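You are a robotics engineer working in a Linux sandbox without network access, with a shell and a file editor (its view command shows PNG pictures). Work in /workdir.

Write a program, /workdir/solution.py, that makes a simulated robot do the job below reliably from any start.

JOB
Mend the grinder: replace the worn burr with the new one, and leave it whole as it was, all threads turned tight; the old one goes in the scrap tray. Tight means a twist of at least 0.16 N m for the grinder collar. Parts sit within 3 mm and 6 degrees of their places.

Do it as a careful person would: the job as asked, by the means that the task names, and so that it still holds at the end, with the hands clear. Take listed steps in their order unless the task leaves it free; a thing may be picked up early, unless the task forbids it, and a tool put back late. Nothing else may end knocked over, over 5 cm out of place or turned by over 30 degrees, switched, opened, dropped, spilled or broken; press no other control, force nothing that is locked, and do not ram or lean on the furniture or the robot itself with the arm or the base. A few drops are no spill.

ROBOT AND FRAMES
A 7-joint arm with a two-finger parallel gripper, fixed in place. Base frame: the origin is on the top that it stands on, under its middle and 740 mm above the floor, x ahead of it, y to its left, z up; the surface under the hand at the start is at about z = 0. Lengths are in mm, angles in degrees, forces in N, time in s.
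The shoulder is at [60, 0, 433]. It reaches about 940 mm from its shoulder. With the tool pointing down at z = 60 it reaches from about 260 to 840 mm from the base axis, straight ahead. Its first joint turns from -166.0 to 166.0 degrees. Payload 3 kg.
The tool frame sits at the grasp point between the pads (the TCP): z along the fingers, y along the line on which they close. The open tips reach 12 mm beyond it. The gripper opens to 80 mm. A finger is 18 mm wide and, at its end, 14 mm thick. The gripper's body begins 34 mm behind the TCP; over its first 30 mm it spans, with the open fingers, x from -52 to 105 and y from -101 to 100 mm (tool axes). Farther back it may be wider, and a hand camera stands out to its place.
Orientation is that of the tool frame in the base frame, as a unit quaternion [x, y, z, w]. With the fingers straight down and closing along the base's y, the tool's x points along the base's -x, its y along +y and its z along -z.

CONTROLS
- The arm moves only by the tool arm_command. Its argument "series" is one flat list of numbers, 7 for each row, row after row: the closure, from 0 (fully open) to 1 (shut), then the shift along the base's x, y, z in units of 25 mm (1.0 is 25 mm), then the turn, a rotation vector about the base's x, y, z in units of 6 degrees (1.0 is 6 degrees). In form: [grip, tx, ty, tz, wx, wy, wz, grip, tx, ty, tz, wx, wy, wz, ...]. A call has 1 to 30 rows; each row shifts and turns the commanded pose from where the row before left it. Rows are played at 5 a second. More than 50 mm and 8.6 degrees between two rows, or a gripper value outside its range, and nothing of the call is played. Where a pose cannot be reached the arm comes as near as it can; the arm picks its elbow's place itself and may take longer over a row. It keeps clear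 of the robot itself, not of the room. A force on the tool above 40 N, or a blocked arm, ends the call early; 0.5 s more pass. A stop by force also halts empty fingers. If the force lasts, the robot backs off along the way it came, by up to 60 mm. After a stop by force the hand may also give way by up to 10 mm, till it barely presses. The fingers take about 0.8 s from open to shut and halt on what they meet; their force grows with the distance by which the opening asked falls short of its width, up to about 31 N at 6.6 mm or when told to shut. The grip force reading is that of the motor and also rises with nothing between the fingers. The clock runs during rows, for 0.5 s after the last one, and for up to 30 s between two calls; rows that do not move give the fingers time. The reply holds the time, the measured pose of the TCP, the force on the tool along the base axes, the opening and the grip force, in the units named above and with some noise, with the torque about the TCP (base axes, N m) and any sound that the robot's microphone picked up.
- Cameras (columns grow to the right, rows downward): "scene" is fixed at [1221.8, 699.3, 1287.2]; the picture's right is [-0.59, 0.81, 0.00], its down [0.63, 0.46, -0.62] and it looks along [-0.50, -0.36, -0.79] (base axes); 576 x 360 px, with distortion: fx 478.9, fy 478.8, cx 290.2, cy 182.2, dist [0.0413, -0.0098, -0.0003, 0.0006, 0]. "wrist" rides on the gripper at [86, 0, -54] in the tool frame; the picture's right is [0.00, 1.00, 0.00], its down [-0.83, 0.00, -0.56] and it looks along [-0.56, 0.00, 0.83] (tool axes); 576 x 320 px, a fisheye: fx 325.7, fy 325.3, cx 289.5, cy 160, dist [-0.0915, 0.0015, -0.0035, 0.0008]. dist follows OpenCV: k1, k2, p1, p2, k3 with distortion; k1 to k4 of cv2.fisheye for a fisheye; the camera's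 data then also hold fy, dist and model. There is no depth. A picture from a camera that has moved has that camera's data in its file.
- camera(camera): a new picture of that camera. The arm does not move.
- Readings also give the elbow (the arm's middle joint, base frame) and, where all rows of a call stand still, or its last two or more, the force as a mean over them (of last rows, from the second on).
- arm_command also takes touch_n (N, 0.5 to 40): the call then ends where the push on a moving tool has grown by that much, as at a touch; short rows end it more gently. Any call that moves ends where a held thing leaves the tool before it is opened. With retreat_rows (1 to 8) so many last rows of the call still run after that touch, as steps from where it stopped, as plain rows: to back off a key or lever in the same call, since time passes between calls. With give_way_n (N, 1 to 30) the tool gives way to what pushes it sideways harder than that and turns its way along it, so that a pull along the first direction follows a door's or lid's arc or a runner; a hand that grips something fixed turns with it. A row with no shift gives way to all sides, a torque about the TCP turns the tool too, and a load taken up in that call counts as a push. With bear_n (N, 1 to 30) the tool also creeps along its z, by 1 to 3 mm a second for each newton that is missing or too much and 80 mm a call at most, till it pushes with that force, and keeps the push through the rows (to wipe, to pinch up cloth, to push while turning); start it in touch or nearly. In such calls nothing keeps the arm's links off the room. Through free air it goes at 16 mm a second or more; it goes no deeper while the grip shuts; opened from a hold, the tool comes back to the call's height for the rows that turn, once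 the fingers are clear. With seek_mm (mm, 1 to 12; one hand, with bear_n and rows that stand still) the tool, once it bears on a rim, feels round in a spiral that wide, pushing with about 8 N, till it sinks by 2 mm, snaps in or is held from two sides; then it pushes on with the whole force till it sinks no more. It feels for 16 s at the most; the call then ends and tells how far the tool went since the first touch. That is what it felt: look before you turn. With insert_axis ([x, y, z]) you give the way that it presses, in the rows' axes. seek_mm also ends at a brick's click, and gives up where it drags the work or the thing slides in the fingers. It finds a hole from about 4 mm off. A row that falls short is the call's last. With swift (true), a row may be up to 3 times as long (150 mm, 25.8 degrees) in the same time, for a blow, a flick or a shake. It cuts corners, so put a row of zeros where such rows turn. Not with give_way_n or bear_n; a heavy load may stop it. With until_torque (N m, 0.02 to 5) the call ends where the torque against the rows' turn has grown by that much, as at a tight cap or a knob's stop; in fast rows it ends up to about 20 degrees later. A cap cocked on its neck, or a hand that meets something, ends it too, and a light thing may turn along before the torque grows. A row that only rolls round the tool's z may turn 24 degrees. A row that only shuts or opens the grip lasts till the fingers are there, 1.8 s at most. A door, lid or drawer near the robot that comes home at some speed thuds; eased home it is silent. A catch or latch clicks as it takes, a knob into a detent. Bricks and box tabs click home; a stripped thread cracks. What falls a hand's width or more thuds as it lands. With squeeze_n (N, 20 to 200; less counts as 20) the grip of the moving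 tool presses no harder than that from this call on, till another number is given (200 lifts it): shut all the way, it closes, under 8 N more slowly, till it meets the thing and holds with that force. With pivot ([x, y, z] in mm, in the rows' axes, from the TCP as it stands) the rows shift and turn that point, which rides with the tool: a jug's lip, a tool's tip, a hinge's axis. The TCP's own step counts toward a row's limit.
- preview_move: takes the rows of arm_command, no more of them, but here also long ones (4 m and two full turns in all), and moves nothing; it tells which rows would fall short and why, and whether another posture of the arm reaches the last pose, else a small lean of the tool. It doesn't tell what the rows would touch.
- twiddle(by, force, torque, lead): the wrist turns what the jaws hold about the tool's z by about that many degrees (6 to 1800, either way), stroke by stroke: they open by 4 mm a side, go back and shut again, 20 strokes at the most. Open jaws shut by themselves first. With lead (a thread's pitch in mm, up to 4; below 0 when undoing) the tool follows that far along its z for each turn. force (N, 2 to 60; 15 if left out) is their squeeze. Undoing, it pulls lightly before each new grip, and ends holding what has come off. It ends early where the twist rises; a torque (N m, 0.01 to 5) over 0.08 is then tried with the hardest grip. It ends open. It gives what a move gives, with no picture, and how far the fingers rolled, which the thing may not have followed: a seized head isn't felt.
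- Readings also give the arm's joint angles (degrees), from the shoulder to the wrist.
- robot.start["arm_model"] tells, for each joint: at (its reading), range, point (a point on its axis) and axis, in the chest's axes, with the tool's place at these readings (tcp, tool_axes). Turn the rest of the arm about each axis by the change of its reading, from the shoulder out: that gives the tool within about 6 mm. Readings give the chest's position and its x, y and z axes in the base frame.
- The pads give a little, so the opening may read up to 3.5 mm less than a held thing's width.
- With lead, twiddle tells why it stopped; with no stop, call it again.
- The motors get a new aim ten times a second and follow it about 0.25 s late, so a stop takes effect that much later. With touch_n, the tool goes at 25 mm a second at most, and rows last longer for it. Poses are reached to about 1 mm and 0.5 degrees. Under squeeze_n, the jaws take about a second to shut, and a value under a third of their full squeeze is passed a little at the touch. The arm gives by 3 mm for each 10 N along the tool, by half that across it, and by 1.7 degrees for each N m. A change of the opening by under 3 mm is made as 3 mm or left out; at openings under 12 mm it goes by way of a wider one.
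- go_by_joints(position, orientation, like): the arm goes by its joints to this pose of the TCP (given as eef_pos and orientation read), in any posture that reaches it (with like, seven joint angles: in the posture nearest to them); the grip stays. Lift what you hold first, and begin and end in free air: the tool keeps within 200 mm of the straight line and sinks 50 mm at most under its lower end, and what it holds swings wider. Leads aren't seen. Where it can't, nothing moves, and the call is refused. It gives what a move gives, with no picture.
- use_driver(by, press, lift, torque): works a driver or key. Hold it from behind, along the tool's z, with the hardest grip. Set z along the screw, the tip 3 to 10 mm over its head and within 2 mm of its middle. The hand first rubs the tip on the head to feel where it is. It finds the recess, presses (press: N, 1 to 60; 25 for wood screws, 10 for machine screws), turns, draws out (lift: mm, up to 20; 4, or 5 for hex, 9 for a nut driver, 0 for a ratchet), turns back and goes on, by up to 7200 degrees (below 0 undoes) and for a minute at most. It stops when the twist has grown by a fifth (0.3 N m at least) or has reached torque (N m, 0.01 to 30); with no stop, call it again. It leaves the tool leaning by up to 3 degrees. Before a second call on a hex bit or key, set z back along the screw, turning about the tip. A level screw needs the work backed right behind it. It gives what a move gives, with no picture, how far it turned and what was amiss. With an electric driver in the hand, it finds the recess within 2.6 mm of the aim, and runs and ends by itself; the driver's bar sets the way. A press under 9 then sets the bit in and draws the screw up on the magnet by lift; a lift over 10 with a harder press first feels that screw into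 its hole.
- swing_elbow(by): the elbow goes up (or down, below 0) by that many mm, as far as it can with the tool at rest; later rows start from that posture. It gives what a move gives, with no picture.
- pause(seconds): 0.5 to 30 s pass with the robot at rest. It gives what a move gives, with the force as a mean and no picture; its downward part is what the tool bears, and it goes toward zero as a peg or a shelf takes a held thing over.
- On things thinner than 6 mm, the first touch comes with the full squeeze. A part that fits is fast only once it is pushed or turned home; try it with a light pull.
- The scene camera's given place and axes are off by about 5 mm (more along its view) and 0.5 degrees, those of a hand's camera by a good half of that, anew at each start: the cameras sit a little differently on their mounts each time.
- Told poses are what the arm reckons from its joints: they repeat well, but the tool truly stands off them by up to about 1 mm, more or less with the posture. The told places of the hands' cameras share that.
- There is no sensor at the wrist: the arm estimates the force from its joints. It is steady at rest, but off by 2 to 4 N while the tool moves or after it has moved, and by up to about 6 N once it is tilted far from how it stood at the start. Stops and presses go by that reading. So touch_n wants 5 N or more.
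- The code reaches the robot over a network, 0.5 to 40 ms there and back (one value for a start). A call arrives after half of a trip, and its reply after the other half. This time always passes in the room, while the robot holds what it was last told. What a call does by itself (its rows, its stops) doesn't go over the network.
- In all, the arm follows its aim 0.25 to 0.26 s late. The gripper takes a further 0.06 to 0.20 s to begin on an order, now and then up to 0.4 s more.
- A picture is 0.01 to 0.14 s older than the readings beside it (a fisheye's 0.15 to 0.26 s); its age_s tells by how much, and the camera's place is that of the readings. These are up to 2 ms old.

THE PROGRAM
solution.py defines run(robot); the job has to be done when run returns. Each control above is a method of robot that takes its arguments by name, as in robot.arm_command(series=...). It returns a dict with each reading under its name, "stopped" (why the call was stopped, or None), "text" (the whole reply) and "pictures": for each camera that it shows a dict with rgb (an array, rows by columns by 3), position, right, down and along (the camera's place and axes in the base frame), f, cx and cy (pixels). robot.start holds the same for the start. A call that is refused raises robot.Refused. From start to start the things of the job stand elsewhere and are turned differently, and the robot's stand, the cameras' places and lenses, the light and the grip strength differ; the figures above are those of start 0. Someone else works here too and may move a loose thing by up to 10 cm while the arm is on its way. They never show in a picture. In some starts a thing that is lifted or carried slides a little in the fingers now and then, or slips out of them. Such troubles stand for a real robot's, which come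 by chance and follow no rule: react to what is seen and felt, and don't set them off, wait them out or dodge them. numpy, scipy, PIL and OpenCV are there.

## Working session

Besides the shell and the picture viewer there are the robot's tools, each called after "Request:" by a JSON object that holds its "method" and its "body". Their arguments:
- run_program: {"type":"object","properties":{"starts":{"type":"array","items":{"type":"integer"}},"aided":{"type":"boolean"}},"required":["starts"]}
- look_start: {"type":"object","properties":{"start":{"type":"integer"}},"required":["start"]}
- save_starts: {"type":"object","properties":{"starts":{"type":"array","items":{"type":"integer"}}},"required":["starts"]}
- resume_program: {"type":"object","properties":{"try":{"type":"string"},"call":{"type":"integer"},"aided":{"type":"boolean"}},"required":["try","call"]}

Start 0 reads:
time: 0.0
eef_pos: [298.6, 242.8, 422.9]
orientation: [0.0, 1.0, -0.001, -0.001]
contact_force: [-0.4, -0.7, -0.2]
ft_torque: [0.06, -0.03, 0.02]
opening: 80.0
finger_force: 0.1
joint angles: [43.3, -37.4, 2.0, 154.8, 1.3, 62.6, 44.3]
elbow: [-33.8, -85.1, 734.1]
chest position: [-0.1, -0.1, 433.2]
chest axes: [[1.0, 0.0004, 0.0], [-0.0004, 1.0, 0.0], [0.0, 0.0, 1.0]]
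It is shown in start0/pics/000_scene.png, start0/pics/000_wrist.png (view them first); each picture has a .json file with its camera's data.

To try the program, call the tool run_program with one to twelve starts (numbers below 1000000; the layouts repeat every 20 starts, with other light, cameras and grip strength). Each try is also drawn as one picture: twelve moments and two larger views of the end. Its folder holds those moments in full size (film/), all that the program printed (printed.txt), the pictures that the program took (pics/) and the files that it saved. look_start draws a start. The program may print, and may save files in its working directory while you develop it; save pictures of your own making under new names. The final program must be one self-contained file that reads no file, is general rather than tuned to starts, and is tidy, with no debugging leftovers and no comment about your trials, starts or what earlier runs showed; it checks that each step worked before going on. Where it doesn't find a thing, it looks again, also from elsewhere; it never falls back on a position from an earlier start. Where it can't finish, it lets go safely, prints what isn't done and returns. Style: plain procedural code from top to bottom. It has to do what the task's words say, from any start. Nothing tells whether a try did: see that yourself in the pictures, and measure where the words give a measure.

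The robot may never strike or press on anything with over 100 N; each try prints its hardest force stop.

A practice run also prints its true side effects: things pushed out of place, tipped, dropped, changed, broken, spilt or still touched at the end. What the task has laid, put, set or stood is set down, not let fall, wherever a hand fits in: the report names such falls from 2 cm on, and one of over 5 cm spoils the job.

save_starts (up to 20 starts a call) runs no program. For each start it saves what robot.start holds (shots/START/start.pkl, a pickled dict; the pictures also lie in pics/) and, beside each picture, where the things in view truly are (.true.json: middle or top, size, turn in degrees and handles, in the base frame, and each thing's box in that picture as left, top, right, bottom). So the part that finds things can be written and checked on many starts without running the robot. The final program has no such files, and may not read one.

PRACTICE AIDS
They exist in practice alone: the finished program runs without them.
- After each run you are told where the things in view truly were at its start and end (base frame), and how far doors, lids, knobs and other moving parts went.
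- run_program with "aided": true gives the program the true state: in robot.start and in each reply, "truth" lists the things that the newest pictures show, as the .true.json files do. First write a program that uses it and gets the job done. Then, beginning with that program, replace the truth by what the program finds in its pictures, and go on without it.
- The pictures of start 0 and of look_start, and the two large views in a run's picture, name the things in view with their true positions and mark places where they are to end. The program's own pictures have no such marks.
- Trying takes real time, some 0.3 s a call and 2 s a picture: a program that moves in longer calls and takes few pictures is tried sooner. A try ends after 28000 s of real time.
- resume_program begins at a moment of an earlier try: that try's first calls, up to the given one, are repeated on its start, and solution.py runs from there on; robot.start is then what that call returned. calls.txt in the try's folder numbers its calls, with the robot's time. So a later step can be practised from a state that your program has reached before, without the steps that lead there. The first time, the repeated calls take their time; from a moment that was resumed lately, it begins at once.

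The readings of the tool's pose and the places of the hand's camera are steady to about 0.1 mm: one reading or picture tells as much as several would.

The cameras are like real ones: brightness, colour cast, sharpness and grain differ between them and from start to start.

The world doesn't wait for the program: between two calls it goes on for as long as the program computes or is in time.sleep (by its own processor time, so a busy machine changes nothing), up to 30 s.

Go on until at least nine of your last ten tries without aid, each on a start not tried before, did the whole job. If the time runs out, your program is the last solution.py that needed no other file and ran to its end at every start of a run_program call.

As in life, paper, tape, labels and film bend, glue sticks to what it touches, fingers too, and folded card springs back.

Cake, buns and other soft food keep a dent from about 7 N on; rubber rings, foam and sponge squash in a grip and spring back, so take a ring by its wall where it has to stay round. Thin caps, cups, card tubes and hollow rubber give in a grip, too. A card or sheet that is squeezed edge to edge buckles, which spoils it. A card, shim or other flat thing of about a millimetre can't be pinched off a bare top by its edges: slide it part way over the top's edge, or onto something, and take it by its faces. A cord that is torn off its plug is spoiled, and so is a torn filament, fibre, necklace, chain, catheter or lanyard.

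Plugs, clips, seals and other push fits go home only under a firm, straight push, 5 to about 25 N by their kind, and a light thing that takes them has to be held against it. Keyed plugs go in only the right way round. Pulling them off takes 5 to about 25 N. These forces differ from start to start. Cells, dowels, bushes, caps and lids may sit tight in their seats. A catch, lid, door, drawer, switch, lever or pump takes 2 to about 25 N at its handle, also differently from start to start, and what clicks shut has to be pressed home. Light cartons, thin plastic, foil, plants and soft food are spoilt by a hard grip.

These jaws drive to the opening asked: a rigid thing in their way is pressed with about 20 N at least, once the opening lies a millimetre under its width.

```bash
cd /workdir && ls -laR . | head -50 && cat start0/pics/*.json | head -150; nproc; free -g; python3 -V; pip list 2>/dev/null
```

```text
.:
total 16
drwxr-xr-x  4 agent agent 4096 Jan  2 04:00 .
drwxr-xr-x 22 root  root  4096 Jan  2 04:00 ..
drwxr-xr-x  2 agent agent 4096 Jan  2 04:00 pics
drwxr-xr-x  3 agent agent 4096 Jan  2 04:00 start0

./pics:
total 8
drwxr-xr-x 2 agent agent 4096 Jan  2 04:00 .
drwxr-xr-x 4 agent agent 4096 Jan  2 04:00 ..

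./start0:
total 12
drwxr-xr-x 3 agent agent 4096 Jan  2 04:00 .
drwxr-xr-x 4 agent agent 4096 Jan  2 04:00 ..
drwxr-xr-x 2 agent agent 4096 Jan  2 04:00 pics

./start0/pics:
total 548
drwxr-xr-x 2 agent agent   4096 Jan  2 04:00 .
drwxr-xr-x 3 agent agent   4096 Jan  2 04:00 ..
-rw-r--r-- 1 agent agent    276 Jan  1  1970 000_scene.json
-rw-r--r-- 1 agent agent 292206 Jan  1  1970 000_scene.png
-rw-r--r-- 1 agent agent    269 Jan  1  1970 000_wrist.json
-rw-r--r-- 1 agent agent 249306 Jan  1  1970 000_wrist.png
{"position": [1221.8, 699.3, 1287.2], "right": [-0.5896, 0.8077, 0.0], "down": [0.6346, 0.4632, -0.6186], "along": [-0.4997, -0.3647, -0.7857], "f": 478.9, "cx": 290.2, "cy": 182.2, "fy": 478.8, "dist": [0.0413, -0.0098, -0.0003, 0.0006, 0], "model": "radial", "age_s": 0.066}{"position": [211.7, 242.7, 476.5], "right": [0.0006, 1.0, -0.0002], "down": [0.8278, -0.0003, 0.5611], "along": [0.5611, -0.0005, -0.8278], "f": 325.7, "cx": 289.5, "cy": 160.0, "fy": 325.3, "dist": [-0.0915, 0.0015, -0.0035, 0.0008], "model": "fisheye", "age_s": 0.2}2
               total        used        free      shared  buff/cache   available
Mem:               3           0           3           0           0           3
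Swap:              0           0           0
Python 3.13.15
```

View /workdir/start0/pics/000_scene.png

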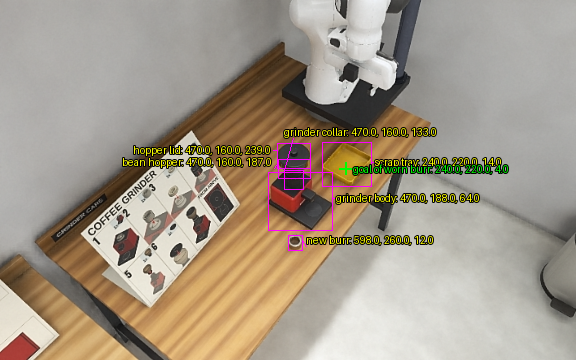

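View /workdir/start0/pics/000_wrist.png

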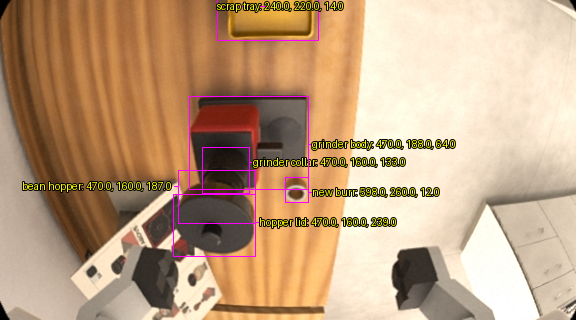

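Request:
{"method": "save_starts", "body": {"starts": [0,1,2,3,4,5,6,7,8,9,10,11,12,13,14,15,16,17,18,19]}}

```text
shots/0: start.pkl, pics/000_scene.true.json, pics/000_wrist.true.json
shots/1: start.pkl, pics/000_scene.true.json, pics/000_wrist.true.json
shots/2: start.pkl, pics/000_scene.true.json, pics/000_wrist.true.json
shots/3: start.pkl, pics/000_scene.true.json, pics/000_wrist.true.json
shots/4: start.pkl, pics/000_scene.true.json, pics/000_wrist.true.json
shots/5: start.pkl, pics/000_scene.true.json, pics/000_wrist.true.json
shots/6: start.pkl, pics/000_scene.true.json, pics/000_wrist.true.json
shots/7: start.pkl, pics/000_scene.true.json, pics/000_wrist.true.json
shots/8: start.pkl, pics/000_scene.true.json, pics/000_wrist.true.json
shots/9: start.pkl, pics/000_scene.true.json, pics/000_wrist.true.json
shots/10: start.pkl, pics/000_scene.true.json, pics/000_wrist.true.json
shots/11: start.pkl, pics/000_scene.true.json, pics/000_wrist.true.json
shots/12: start.pkl, pics/000_scene.true.json, pics/000_wrist.true.json
shots/13: start.pkl, pics/000_scene.true.json, pics/000_wrist.true.json
shots/14: start.pkl, pics/000_scene.true.json, pics/000_wrist.true.json
shots/15: start.pkl, pics/000_scene.true.json, pics/000_wrist.true.json
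shots/16: start.pkl, pics/000_scene.true.json, pics/000_wrist.true.json
shots/17: start.pkl, pics/000_scene.true.json, pics/000_wrist.true.json
shots/18: start.pkl, pics/000_scene.true.json, pics/000_wrist.true.json
shots/19: start.pkl, pics/000_scene.true.json, pics/000_wrist.true.json
```

Request:
{"method": "look_start", "body": {"start": 1}}

```text
time: 0.0
eef_pos: [362.3, 128.1, 497.1]
orientation: [0.0, 1.0, 0.001, 0.001]
contact_force: [-0.1, 0.0, 0.0]
ft_torque: [0.01, 0.0, 0.01]
opening: 80.0
finger_force: 0.0
joint angles: [46.0, -44.9, -18.2, 146.8, -13.1, 76.8, 35.9]
elbow: [-38.1, -138.0, 712.0]
chest position: [0.1, -0.0, 433.1]
chest axes: [[1.0, 0.0, 0.0], [0.0, 1.0, 0.0], [0.0, 0.0, 1.0]]
pictures: runs/002_start1/pics/000_scene.png, runs/002_start1/pics/000_wrist.png
```

```bash
cd /workdir && ls shots/0 shots/0/pics runs/* && cat shots/0/pics/000_scene.true.json && echo && cat shots/0/pics/000_wrist.true.json && python3 -c "
import pickle
d=pickle.load(open('shots/0/start.pkl','rb'))
for k,v in d.items():
    if k!='pictures': print(k, v)
for k,v in d['pictures'].items():
    print(k,{a:(b if a!='rgb' else b.shape) for a,b in v.items()})
"
```

```text
runs/002_start1:
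pics

shots/0:
pics
start.pkl

shots/0/pics:
000_scene.json
000_scene.png
000_scene.true.json
000_wrist.json
000_wrist.png
000_wrist.true.json
{"time_s": 0.0, "things": [{"name": "new burr", "centre": [598.0, 260.0, 12.0], "size": [42.0, 42.0, 24.0], "yaw": 89.0, "tilt": 0, "foot_top_z": [0.0, 24.0], "box": [288, 235, 302, 250]}, {"name": "bean hopper", "centre": [470.0, 160.0, 187.0], "size": [92.0, 92.0, 88.0], "yaw": -180.0, "tilt": 0, "foot_top_z": [143.0, 231.0], "box": [278, 159, 310, 178]}, {"name": "hopper lid", "centre": [470.0, 160.0, 239.0], "size": [94.0, 94.0, 29.0], "yaw": -180.0, "tilt": 0, "foot_top_z": [224.0, 253.0], "box": [277, 143, 310, 168]}, {"name": "grinder collar", "centre": [470.0, 160.0, 133.0], "size": [58.0, 58.0, 47.0], "yaw": -180.0, "tilt": 0, "foot_top_z": [109.0, 156.0], "box": [284, 170, 303, 189]}, {"name": "scrap tray", "top": [240.0, 220.0, 4.0], "size": [134.0, 114.0], "yaw": -180.0}, {"name": "grinder body", "centre": [470.0, 188.0, 64.0], "size": [120.0, 175.0, 128.0], "yaw": -180.0, "tilt": 0, "foot_top_z": [0.0, 128.0], "box": [268, 172, 332, 230]}, {"name": "scrap tray", "centre": [240.0, 220.0, 14.0], "size": [140.0, 120.0, 28.0], "yaw": -180.0, "tilt": 0, "foot_top_z": [0.0, 28.0], "box": [322, 142, 371, 186]}]}
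{"time_s": 0.0, "things": [{"name": "new burr", "centre": [598.0, 260.0, 12.0], "size": [42.0, 42.0, 24.0], "yaw": 89.0, "tilt": 0, "foot_top_z": [0.0, 24.0], "box": [285, 177, 308, 202]}, {"name": "bean hopper", "centre": [470.0, 160.0, 187.0], "size": [92.0, 92.0, 88.0], "yaw": -180.0, "tilt": 0, "foot_top_z": [143.0, 231.0], "box": [178, 170, 255, 223]}, {"name": "hopper lid", "centre": [470.0, 160.0, 239.0], "size": [94.0, 94.0, 29.0], "yaw": -180.0, "tilt": 0, "foot_top_z": [224.0, 253.0], "box": [173, 194, 255, 256]}, {"name": "grinder collar", "centre": [470.0, 160.0, 133.0], "size": [58.0, 58.0, 47.0], "yaw": -180.0, "tilt": 0, "foot_top_z": [109.0, 156.0], "box": [202, 147, 249, 193]}, {"name": "scrap tray", "top": [240.0, 220.0, 4.0], "size": [134.0, 114.0], "yaw": -180.0}, {"name": "grinder body", "centre": [470.0, 188.0, 64.0], "size": [120.0, 175.0, 128.0], "yaw": -180.0, "tilt": 0, "foot_top_z": [0.0, 128.0], "box": [189, 96, 308, 189]}, {"name": "scrap tray", "centre": [240.0, 220.0, 14.0], "size": [140.0, 120.0, 28.0], "yaw": -180.0, "tilt": 0, "foot_top_z": [0.0, 28.0], "box": [217, -54, 318, 40]}]}stopped None
text time: 0.0
eef_pos: [298.6, 242.8, 422.9]
orientation: [0.0, 1.0, -0.001, -0.001]
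contact_force: [-0.4, -0.7, -0.2]
ft_torque: [0.06, -0.03, 0.02]
opening: 80.0
finger_force: 0.1
joint angles: [43.3, -37.4, 2.0, 154.8, 1.3, 62.6, 44.3]
elbow: [-33.8, -85.1, 734.1]
chest position: [-0.1, -0.1, 433.2]
chest axes: [[1.0, 0.0004, 0.0], [-0.0004, 1.0, 0.0], [0.0, 0.0, 1.0]]
time 0.0
eef_pos [298.6, 242.8, 422.9]
orientation [0.0, 1.0, -0.001, -0.001]
contact_force [-0.4, -0.7, -0.2]
ft_torque [0.06, -0.03, 0.02]
opening 80.0
finger_force 0.1
joint angles [43.3, -37.4, 2.0, 154.8, 1.3, 62.6, 44.3]
elbow [-33.8, -85.1, 734.1]
chest position [-0.1, -0.1, 433.2]
chest axes [[1.0, 0.0004, 0.0], [-0.0004, 1.0, 0.0], [0.0, 0.0, 1.0]]
arm_model {'at': [43.32, -37.36, 1.99, 154.84, 1.35, 62.61, 44.28], 'range': [[-164.0, 164.0], [-99.0, 99.0], [-164.0, 164.0], [6.0, 174.0], [-164.0, 164.0], [-33.0, 179.0], [-209.0, 119.0]], 'point': [[60.0, 0.0, 0.0], [60.0, 0.0, 0.0], [-79.5, -131.6, 251.2], [-33.8, -84.5, 301.2], [236.0, 181.3, 197.1], [236.0, 181.3, 197.1], [298.9, 242.6, 90.0]], 'axis': [[0.0, 0.0, 1.0], [-0.6861, 0.7275, 0.0], [-0.4414, -0.4163, 0.7949], [-0.7058, 0.7081, -0.0211], [0.6351, 0.6193, -0.4617], [-0.6982, 0.7159, -0.0002], [-0.0011, -0.0014, -1.0]], 'slides': [False, False, False, False, False, False, False], 'tcp': [298.7, 242.4, -10.0], 'tool_axes': [[-1.0, -0.0001, 0.0012], [-0.0001, 1.0, -0.0014], [-0.0011, -0.0014, -1.0]]}
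scene {'position': array([1221.8,  699.3, 1287.2]), 'right': array([-0.5896,  0.8077,  0.    ]), 'down': array([ 0.6346,  0.4632, -0.6186]), 'along': array([-0.4997, -0.3647, -0.7857]), 'f': 478.9, 'cx': 290.2, 'cy': 182.2, 'fy': 478.8, 'dist': array([ 0.0413, -0.0098, -0.0003,  0.0006,  0.    ]), 'model': 'radial', 'age_s': 0.066, 'rgb': (360, 576, 3)}
wrist {'position': array([211.7, 242.7, 476.5]), 'right': array([ 6.e-04,  1.e+00, -2.e-04]), 'down': array([ 8.278e-01, -3.000e-04,  5.611e-01]), 'along': array([ 5.611e-01, -5.000e-04, -8.278e-01]), 'f': 325.7, 'cx': 289.5, 'cy': 160.0, 'fy': 325.3, 'dist': array([-0.0915,  0.0015, -0.0035,  0.0008]), 'model': 'fisheye', 'age_s': 0.2, 'rgb': (320, 576, 3)}
```

View /workdir/runs/002_start1/pics/000_scene.png

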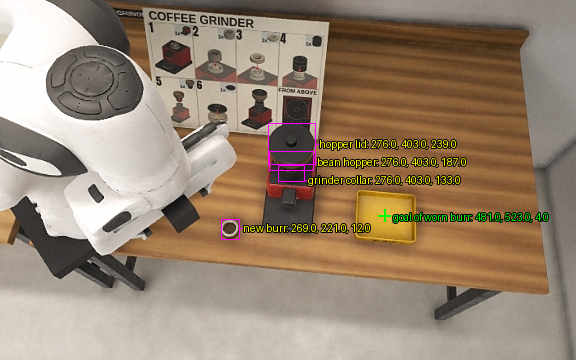

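```bash
cd /workdir && mkdir -p dev && cat > dev/mont.py <<'E'
import pickle, numpy as np, cv2, json
for cam in ['scene','wrist']:
  for part in range(2):
    ims=[]
    for s in range(part*10,part*10+10):
        d=pickle.load(open(f'shots/{s}/start.pkl','rb'))
        im=d['pictures'][cam]['rgb'][:,:,::-1].copy()
        cv2.putText(im,str(s),(5,25),0,0.9,(255,0,255),2)
        ims.append(im)
    ims+= [np.zeros_like(ims[0])]*2
    print([i.shape for i in ims])
    m=np.vstack([np.hstack(ims[i*3:i*3+3]) for i in range(4)])
    cv2.imwrite(f'pics/m_{cam}{part}.png',m)
for s in range(20):
    d=pickle.load(open(f'shots/{s}/start.pkl','rb'))
    print(s,d['eef_pos'],d['orientation'],d['joint angles'],d['chest position'],d['pictures']['scene']['position'],d['pictures']['scene']['f'],d['pictures']['wrist']['f'])
    seen={}
    for cam in ['scene','wrist']:
        for t in json.load(open(f'shots/{s}/pics/000_{cam}.true.json'))['things']:
            if 'centre' in t: seen.setdefault(t['name'],[t,[]])[1].append(cam)
    for n,(t,c) in sorted(seen.items()):
        print('    ',n,t['centre'],t['size'],t['yaw'],t['foot_top_z'],c)
E
python3 dev/mont.py
```

```text
[(360, 576, 3), (360, 576, 3), (360, 576, 3), (360, 576, 3), (360, 576, 3), (360, 576, 3), (360, 576, 3), (360, 576, 3), (360, 576, 3), (360, 576, 3), (360, 576, 3), (360, 576, 3)]
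[(360, 576, 3), (360, 576, 3), (360, 576, 3), (360, 576, 3), (360, 576, 3), (360, 576, 3), (360, 576, 3), (360, 576, 3), (360, 576, 3), (360, 576, 3), (360, 576, 3), (360, 576, 3)]
[(320, 576, 3), (320, 576, 3), (320, 576, 3), (320, 576, 3), (320, 576, 3), (320, 576, 3), (320, 576, 3), (320, 576, 3), (320, 576, 3), (320, 576, 3), (320, 576, 3), (320, 576, 3)]
[(320, 576, 3), (320, 576, 3), (320, 576, 3), (320, 576, 3), (320, 576, 3), (320, 576, 3), (320, 576, 3), (320, 576, 3), (320, 576, 3), (320, 576, 3), (320, 576, 3), (320, 576, 3)]
0 [298.6, 242.8, 422.9] [0.0, 1.0, -0.001, -0.001] [43.3, -37.4, 2.0, 154.8, 1.3, 62.6, 44.3] [-0.1, -0.1, 433.2] [1221.8  699.3 1287.2] 478.9 325.7
     bean hopper [470.0, 160.0, 187.0] [92.0, 92.0, 88.0] -180.0 [143.0, 231.0] ['scene', 'wrist']
     grinder body [470.0, 188.0, 64.0] [120.0, 175.0, 128.0] -180.0 [0.0, 128.0] ['scene', 'wrist']
     grinder collar [470.0, 160.0, 133.0] [58.0, 58.0, 47.0] -180.0 [109.0, 156.0] ['scene', 'wrist']
     hopper lid [470.0, 160.0, 239.0] [94.0, 94.0, 29.0] -180.0 [224.0, 253.0] ['scene', 'wrist']
     new burr [598.0, 260.0, 12.0] [42.0, 42.0, 24.0] 89.0 [0.0, 24.0] ['scene', 'wrist']
     scrap tray [240.0, 220.0, 14.0] [140.0, 120.0, 28.0] -180.0 [0.0, 28.0] ['scene', 'wrist']
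1 [362.3, 128.1, 497.1] [0.0, 1.0, 0.001, 0.001] [46.0, -44.9, -18.2, 146.8, -13.1, 76.8, 35.9] [0.1, -0.0, 433.1] [ 634.8   99.2 1093.1] 478.9 325.7
     bean hopper [276.0, 403.0, 187.0] [92.0, 92.0, 88.0] 45.0 [143.0, 231.0] ['scene', 'wrist']
     grinder collar [276.0, 403.0, 133.0] [58.0, 58.0, 47.0] 45.0 [109.0, 156.0] ['scene', 'wrist']
     hopper lid [276.0, 403.0, 239.0] [94.0, 94.0, 29.0] 45.0 [224.0, 253.0] ['scene', 'wrist']
     new burr [269.0, 221.0, 12.0] [42.0, 42.0, 24.0] -95.0 [0.0, 24.0] ['scene', 'wrist']
2 [128.4, -450.4, 447.1] [0.0, 1.0, -0.001, 0.0] [-81.0, -16.6, -0.4, 134.3, -0.1, 62.2, -81.2] [0.1, 0.1, 432.8] [ 609.5 -800.2 1016.5] 389.5 325.7
     bean hopper [403.0, -276.0, 187.0] [92.0, 92.0, 88.0] -45.0 [143.0, 231.0] ['scene', 'wrist']
     grinder collar [403.0, -276.0, 133.0] [58.0, 58.0, 47.0] -45.0 [109.0, 156.0] ['scene', 'wrist']
     hopper lid [403.0, -276.0, 239.0] [94.0, 94.0, 29.0] -45.0 [224.0, 253.0] ['scene', 'wrist']
     new burr [181.0, -229.0, 12.0] [42.0, 42.0, 24.0] -10.0 [0.0, 24.0] ['scene', 'wrist']
3 [203.7, 313.3, 466.5] [0.0, 1.0, 0.001, -0.001] [64.1, -38.4, 1.1, 149.1, 0.8, 69.3, 64.6] [0.1, 0.0, 433.1] [-114.8  709.8 1084.4] 477.0 325.7
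     bean hopper [219.0, 445.0, 187.0] [92.0, 92.0, 88.0] -135.0 [143.0, 231.0] ['scene', 'wrist']
     grinder body [200.0, 465.0, 64.0] [120.0, 175.0, 128.0] -135.0 [0.0, 128.0] ['scene', 'wrist']
     grinder collar [219.0, 445.0, 133.0] [58.0, 58.0, 47.0] -135.0 [109.0, 156.0] ['scene', 'wrist']
     hopper lid [219.0, 445.0, 239.0] [94.0, 94.0, 29.0] -135.0 [224.0, 253.0] ['scene', 'wrist']
     new burr [321.0, 740.0, 12.0] [42.0, 42.0, 24.0] 119.0 [0.0, 24.0] ['scene', 'wrist']
4 [386.4, 172.8, 512.2] [-0.001, 1.0, 0.0, 0.0] [24.9, -34.5, 2.4, 139.7, 1.4, 74.9, 26.5] [-0.2, -0.0, 433.1] [952.  773.7 710.9] 348.6 325.7
     bean hopper [276.0, 403.0, 187.0] [92.0, 92.0, 88.0] 45.0 [143.0, 231.0] ['scene', 'wrist']
     grinder collar [276.0, 403.0, 133.0] [58.0, 58.0, 47.0] 45.0 [109.0, 156.0] ['scene', 'wrist']
     hopper lid [276.0, 403.0, 239.0] [94.0, 94.0, 29.0] 45.0 [224.0, 253.0] ['scene', 'wrist']
     new burr [206.0, 287.0, 12.0] [42.0, 42.0, 24.0] -25.0 [0.0, 24.0] ['scene', 'wrist']
5 [-7.8, 485.2, 457.1] [0.0, 1.0, 0.0, 0.0] [49.6, -15.9, 45.1, 126.8, 12.3, 65.1, 88.3] [0.0, -0.0, 432.9] [ 412.9   17.1 1087.5] 380.3 325.7
     bean hopper [276.0, 403.0, 187.0] [92.0, 92.0, 88.0] 45.0 [143.0, 231.0] ['scene', 'wrist']
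     grinder collar [276.0, 403.0, 133.0] [58.0, 58.0, 47.0] 45.0 [109.0, 156.0] ['scene', 'wrist']
     hopper lid [276.0, 403.0, 239.0] [94.0, 94.0, 29.0] 45.0 [224.0, 253.0] ['scene', 'wrist']
     leaflet [-49.0, 502.0, 133.0] [420.0, 193.0, 265.0] 44.0 [0.0, 265.0] ['scene', 'wrist']
     new burr [253.0, 232.0, 12.0] [42.0, 42.0, 24.0] 18.0 [0.0, 24.0] ['scene', 'wrist']
6 [-5.4, 426.7, 425.3] [0.0, 1.0, 0.001, -0.001] [58.7, -24.9, 37.3, 140.0, 17.0, 61.2, 85.0] [-0.1, 0.0, 432.9] [1069.3  446.6  765. ] 359.1 325.7
     bean hopper [311.0, 368.0, 187.0] [92.0, 92.0, 88.0] 45.0 [143.0, 231.0] ['scene', 'wrist']
     grinder collar [311.0, 368.0, 133.0] [58.0, 58.0, 47.0] 45.0 [109.0, 156.0] ['scene', 'wrist']
     hopper lid [311.0, 368.0, 239.0] [94.0, 94.0, 29.0] 45.0 [224.0, 253.0] ['scene', 'wrist']
     leaflet [-50.0, 418.0, 133.0] [420.0, 193.0, 265.0] 39.0 [0.0, 265.0] ['scene', 'wrist']
     new burr [288.0, 215.0, 12.0] [42.0, 42.0, 24.0] -83.0 [0.0, 24.0] ['scene', 'wrist']
7 [-3.2, 395.6, 459.3] [0.0, 1.0, 0.0, 0.0] [60.1, -33.3, 34.3, 141.1, 19.5, 68.5, 82.4] [-0.1, 0.1, 433.1] [1129.5  332.2  767.2] 372.3 325.7
     bean hopper [311.0, 368.0, 187.0] [92.0, 92.0, 88.0] 45.0 [143.0, 231.0] ['scene', 'wrist']
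     grinder collar [311.0, 368.0, 133.0] [58.0, 58.0, 47.0] 45.0 [109.0, 156.0] ['scene', 'wrist']
     hopper lid [311.0, 368.0, 239.0] [94.0, 94.0, 29.0] 45.0 [224.0, 253.0] ['scene', 'wrist']
     leaflet [-3.0, 467.0, 133.0] [420.0, 193.0, 265.0] 34.0 [0.0, 265.0] ['scene', 'wrist']
     new burr [335.0, 203.0, 12.0] [42.0, 42.0, 24.0] -146.0 [0.0, 24.0] ['scene', 'wrist']
8 [454.4, -52.5, 475.3] [0.001, 1.0, 0.0, 0.0] [-7.3, -28.3, -0.2, 140.4, -0.1, 67.8, -7.4] [0.1, 0.1, 433.0] [1081.8 -264.   846.1] 370.6 325.7
     bean hopper [480.0, 90.0, 187.0] [92.0, 92.0, 88.0] 0.0 [143.0, 231.0] ['scene', 'wrist']
     grinder body [480.0, 62.0, 64.0] [120.0, 175.0, 128.0] 0.0 [0.0, 128.0] ['scene', 'wrist']
     grinder collar [480.0, 90.0, 133.0] [58.0, 58.0, 47.0] 0.0 [109.0, 156.0] ['scene', 'wrist']
     hopper lid [480.0, 90.0, 239.0] [94.0, 94.0, 29.0] 0.0 [224.0, 253.0] ['scene', 'wrist']
     new burr [347.0, 76.0, 12.0] [42.0, 42.0, 24.0] -59.0 [0.0, 24.0] ['scene', 'wrist']
9 [383.5, -297.0, 416.1] [0.001, 1.0, 0.001, 0.0] [2.8, -24.2, -42.7, 139.4, -18.6, 60.2, -27.7] [-0.0, -0.1, 432.9] [ 911.7 -110.2 1125.7] 416.6 325.7
     bean hopper [445.0, -219.0, 187.0] [92.0, 92.0, 88.0] 135.0 [143.0, 231.0] ['scene', 'wrist']
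     grinder body [465.0, -200.0, 64.0] [120.0, 175.0, 128.0] 135.0 [0.0, 128.0] ['scene', 'wrist']
     grinder collar [445.0, -219.0, 133.0] [58.0, 58.0, 47.0] 135.0 [109.0, 156.0] ['scene', 'wrist']
     hopper lid [445.0, -219.0, 239.0] [94.0, 94.0, 29.0] 135.0 [224.0, 253.0] ['scene', 'wrist']
     leaflet [413.0, -596.0, 133.0] [420.0, 193.0, 265.0] 141.0 [0.0, 265.0] ['scene', 'wrist']
     new burr [724.0, -279.0, 12.0] [42.0, 42.0, 24.0] 70.0 [0.0, 24.0] ['scene', 'wrist']
10 [414.5, 57.4, 422.3] [0.0, 1.0, 0.0, -0.002] [22.9, -34.2, -12.9, 152.0, -8.1, 61.9, 16.1] [0.0, 0.1, 433.1] [ 979.8 -694.1  529.3] 406.3 325.7
     bean hopper [430.0, 90.0, 187.0] [92.0, 92.0, 88.0] 0.0 [143.0, 231.0] ['scene', 'wrist']
     grinder body [430.0, 63.0, 64.0] [120.0, 175.0, 128.0] 0.0 [0.0, 128.0] ['scene', 'wrist']
     grinder collar [430.0, 90.0, 133.0] [58.0, 58.0, 47.0] 0.0 [109.0, 156.0] ['scene', 'wrist']
     hopper lid [430.0, 90.0, 239.0] [94.0, 94.0, 29.0] 0.0 [224.0, 253.0] ['scene', 'wrist']
     new burr [279.0, -32.0, 12.0] [42.0, 42.0, 24.0] -158.0 [0.0, 24.0] ['scene', 'wrist']
11 [462.9, 202.3, 446.3] [0.0, 1.0, 0.0, -0.001] [24.4, -17.3, 2.1, 135.1, 0.8, 62.3, 26.1] [-0.1, -0.1, 433.1] [ 763.8  531.3 1175.1] 478.9 325.7
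     bean hopper [420.0, 210.0, 187.0] [92.0, 92.0, 88.0] -180.0 [143.0, 231.0] ['scene', 'wrist']
     grinder body [420.0, 238.0, 64.0] [120.0, 175.0, 128.0] -180.0 [0.0, 128.0] ['scene', 'wrist']
     grinder collar [420.0, 210.0, 133.0] [58.0, 58.0, 47.0] -180.0 [109.0, 156.0] ['scene', 'wrist']
     hopper lid [420.0, 210.0, 239.0] [94.0, 94.0, 29.0] -180.0 [224.0, 253.0] ['scene', 'wrist']
     new burr [589.0, 270.0, 12.0] [42.0, 42.0, 24.0] 38.0 [0.0, 24.0] ['scene', 'wrist']
12 [299.9, 290.8, 460.9] [0.0, 1.0, 0.0, 0.0] [47.7, -31.8, 2.4, 145.2, 1.4, 66.5, 49.3] [-0.0, 0.0, 433.0] [1098.1 -351.   771.9] 353.2 325.7
     bean hopper [480.0, 90.0, 187.0] [92.0, 92.0, 88.0] 0.0 [143.0, 231.0] ['scene', 'wrist']
     grinder collar [480.0, 90.0, 133.0] [58.0, 58.0, 47.0] 0.0 [109.0, 156.0] ['scene', 'wrist']
     hopper lid [480.0, 90.0, 239.0] [94.0, 94.0, 29.0] 0.0 [224.0, 253.0] ['scene', 'wrist']
     leaflet [279.0, 392.0, 133.0] [420.0, 193.0, 265.0] 4.0 [0.0, 265.0] ['scene', 'wrist']
     new burr [349.0, 44.0, 12.0] [42.0, 42.0, 24.0] -84.0 [0.0, 24.0] ['scene', 'wrist']
13 [190.5, 341.6, 492.9] [0.0, 1.0, -0.002, 0.0] [67.4, -34.8, 1.5, 142.7, 0.8, 72.2, 68.3] [0.1, 0.0, 432.9] [ 454.7 -620.5 1569.6] 478.9 325.7
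     bean hopper [311.0, 368.0, 187.0] [92.0, 92.0, 88.0] 45.0 [143.0, 231.0] ['scene', 'wrist']
     grinder collar [311.0, 368.0, 133.0] [58.0, 58.0, 47.0] 45.0 [109.0, 156.0] ['scene', 'wrist']
     hopper lid [311.0, 368.0, 239.0] [94.0, 94.0, 29.0] 45.0 [224.0, 253.0] ['scene', 'wrist']
     new burr [186.0, 285.0, 12.0] [42.0, 42.0, 24.0] 27.0 [0.0, 24.0] ['scene', 'wrist']
14 [417.7, 247.2, 414.8] [-0.001, 1.0, 0.0, 0.001] [35.7, -18.4, -1.0, 140.9, -0.4, 57.4, 34.9] [-0.1, 0.1, 432.9] [ 98.4 795.9 954.5] 456.7 325.7
     bean hopper [420.0, 210.0, 187.0] [92.0, 92.0, 88.0] -180.0 [143.0, 231.0] ['scene', 'wrist']
     grinder body [420.0, 238.0, 64.0] [120.0, 175.0, 128.0] -180.0 [0.0, 128.0] ['scene', 'wrist']
     grinder collar [420.0, 210.0, 133.0] [58.0, 58.0, 47.0] -180.0 [109.0, 156.0] ['scene', 'wrist']
     hopper lid [420.0, 210.0, 239.0] [94.0, 94.0, 29.0] -180.0 [224.0, 253.0] ['scene', 'wrist']
     new burr [536.0, 279.0, 12.0] [42.0, 42.0, 24.0] -58.0 [0.0, 24.0] ['scene', 'wrist']
15 [376.7, -101.2, 461.7] [0.001, 1.0, 0.0, 0.001] [4.3, -43.3, -18.9, 151.0, -13.5, 71.1, -5.1] [-0.1, -0.1, 432.9] [ -13.1 -410.2 1176.1] 468.1 325.7
     bean hopper [403.0, -276.0, 187.0] [92.0, 92.0, 88.0] -45.0 [143.0, 231.0] ['scene', 'wrist']
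     grinder body [384.0, -295.0, 64.0] [120.0, 175.0, 128.0] -45.0 [0.0, 128.0] ['scene', 'wrist']
     grinder collar [403.0, -276.0, 133.0] [58.0, 58.0, 47.0] -45.0 [109.0, 156.0] ['scene', 'wrist']
     hopper lid [403.0, -276.0, 239.0] [94.0, 94.0, 29.0] -45.0 [224.0, 253.0] ['scene', 'wrist']
     leaflet [343.0, 120.0, 133.0] [420.0, 193.0, 265.0] -55.0 [0.0, 265.0] ['scene', 'wrist']
     new burr [160.0, -173.0, 12.0] [42.0, 42.0, 24.0] 43.0 [0.0, 24.0] ['scene', 'wrist']
16 [327.6, 375.2, 467.7] [0.0, 1.0, 0.0, 0.0] [51.7, -16.5, 2.6, 131.0, 0.8, 65.5, 53.8] [-0.0, -0.0, 433.0] [1008.1  534.7  861.1] 450.0 325.7
     bean hopper [276.0, 403.0, 187.0] [92.0, 92.0, 88.0] 45.0 [143.0, 231.0] ['scene', 'wrist']
     grinder body [295.0, 384.0, 64.0] [120.0, 175.0, 128.0] 45.0 [0.0, 128.0] ['scene', 'wrist']
     grinder collar [276.0, 403.0, 133.0] [58.0, 58.0, 47.0] 45.0 [109.0, 156.0] ['scene', 'wrist']
     hopper lid [276.0, 403.0, 239.0] [94.0, 94.0, 29.0] 45.0 [224.0, 253.0] ['scene', 'wrist']
     new burr [282.0, 252.0, 12.0] [42.0, 42.0, 24.0] 25.0 [0.0, 24.0] ['scene', 'wrist']
17 [9.9, 452.3, 503.4] [0.0, 1.0, 0.001, 0.0] [56.4, -23.2, 34.9, 127.5, 13.7, 72.3, 84.8] [-0.2, 0.0, 433.1] [-198.3 1557.7  865.7] 478.9 325.7
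     bean hopper [219.0, 445.0, 187.0] [92.0, 92.0, 88.0] -135.0 [143.0, 231.0] ['scene', 'wrist']
     grinder collar [219.0, 445.0, 133.0] [58.0, 58.0, 47.0] -135.0 [109.0, 156.0] ['scene', 'wrist']
     hopper lid [219.0, 445.0, 239.0] [94.0, 94.0, 29.0] -135.0 [224.0, 253.0] ['scene', 'wrist']
     new burr [232.0, 706.0, 12.0] [42.0, 42.0, 24.0] 39.0 [0.0, 24.0] ['scene', 'wrist']
18 [480.0, 70.4, 470.6] [0.0, 1.0, 0.0, 0.0] [8.1, -22.9, 1.3, 136.6, 0.6, 66.3, 9.1] [0.0, -0.0, 432.9] [ 860.7 -435.2  946. ] 441.1 325.7
     bean hopper [480.0, 90.0, 187.0] [92.0, 92.0, 88.0] 0.0 [143.0, 231.0] ['scene', 'wrist']
     grinder body [480.0, 62.0, 64.0] [120.0, 175.0, 128.0] 0.0 [0.0, 128.0] ['scene', 'wrist']
     grinder collar [480.0, 90.0, 133.0] [58.0, 58.0, 47.0] 0.0 [109.0, 156.0] ['scene', 'wrist']
     hopper lid [480.0, 90.0, 239.0] [94.0, 94.0, 29.0] 0.0 [224.0, 253.0] ['scene', 'wrist']
     new burr [287.0, 137.0, 12.0] [42.0, 42.0, 24.0] -27.0 [0.0, 24.0] ['scene', 'wrist']
19 [416.0, 326.5, 408.9] [0.0, 1.0, 0.0, 0.0] [39.2, -9.6, 3.2, 133.0, 0.7, 56.6, 42.0] [-0.2, -0.1, 433.0] [1168.6  509.   623.3] 372.5 325.7
     bean hopper [276.0, 403.0, 187.0] [92.0, 92.0, 88.0] 45.0 [143.0, 231.0] ['scene', 'wrist']
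     grinder body [295.0, 384.0, 64.0] [120.0, 175.0, 128.0] 45.0 [0.0, 128.0] ['scene', 'wrist']
     grinder collar [276.0, 403.0, 133.0] [58.0, 58.0, 47.0] 45.0 [109.0, 156.0] ['scene', 'wrist']
     hopper lid [276.0, 403.0, 239.0] [94.0, 94.0, 29.0] 45.0 [224.0, 253.0] ['scene', 'wrist']
     new burr [290.0, 205.0, 12.0] [42.0, 42.0, 24.0] 84.0 [0.0, 24.0] ['scene', 'wrist']
```

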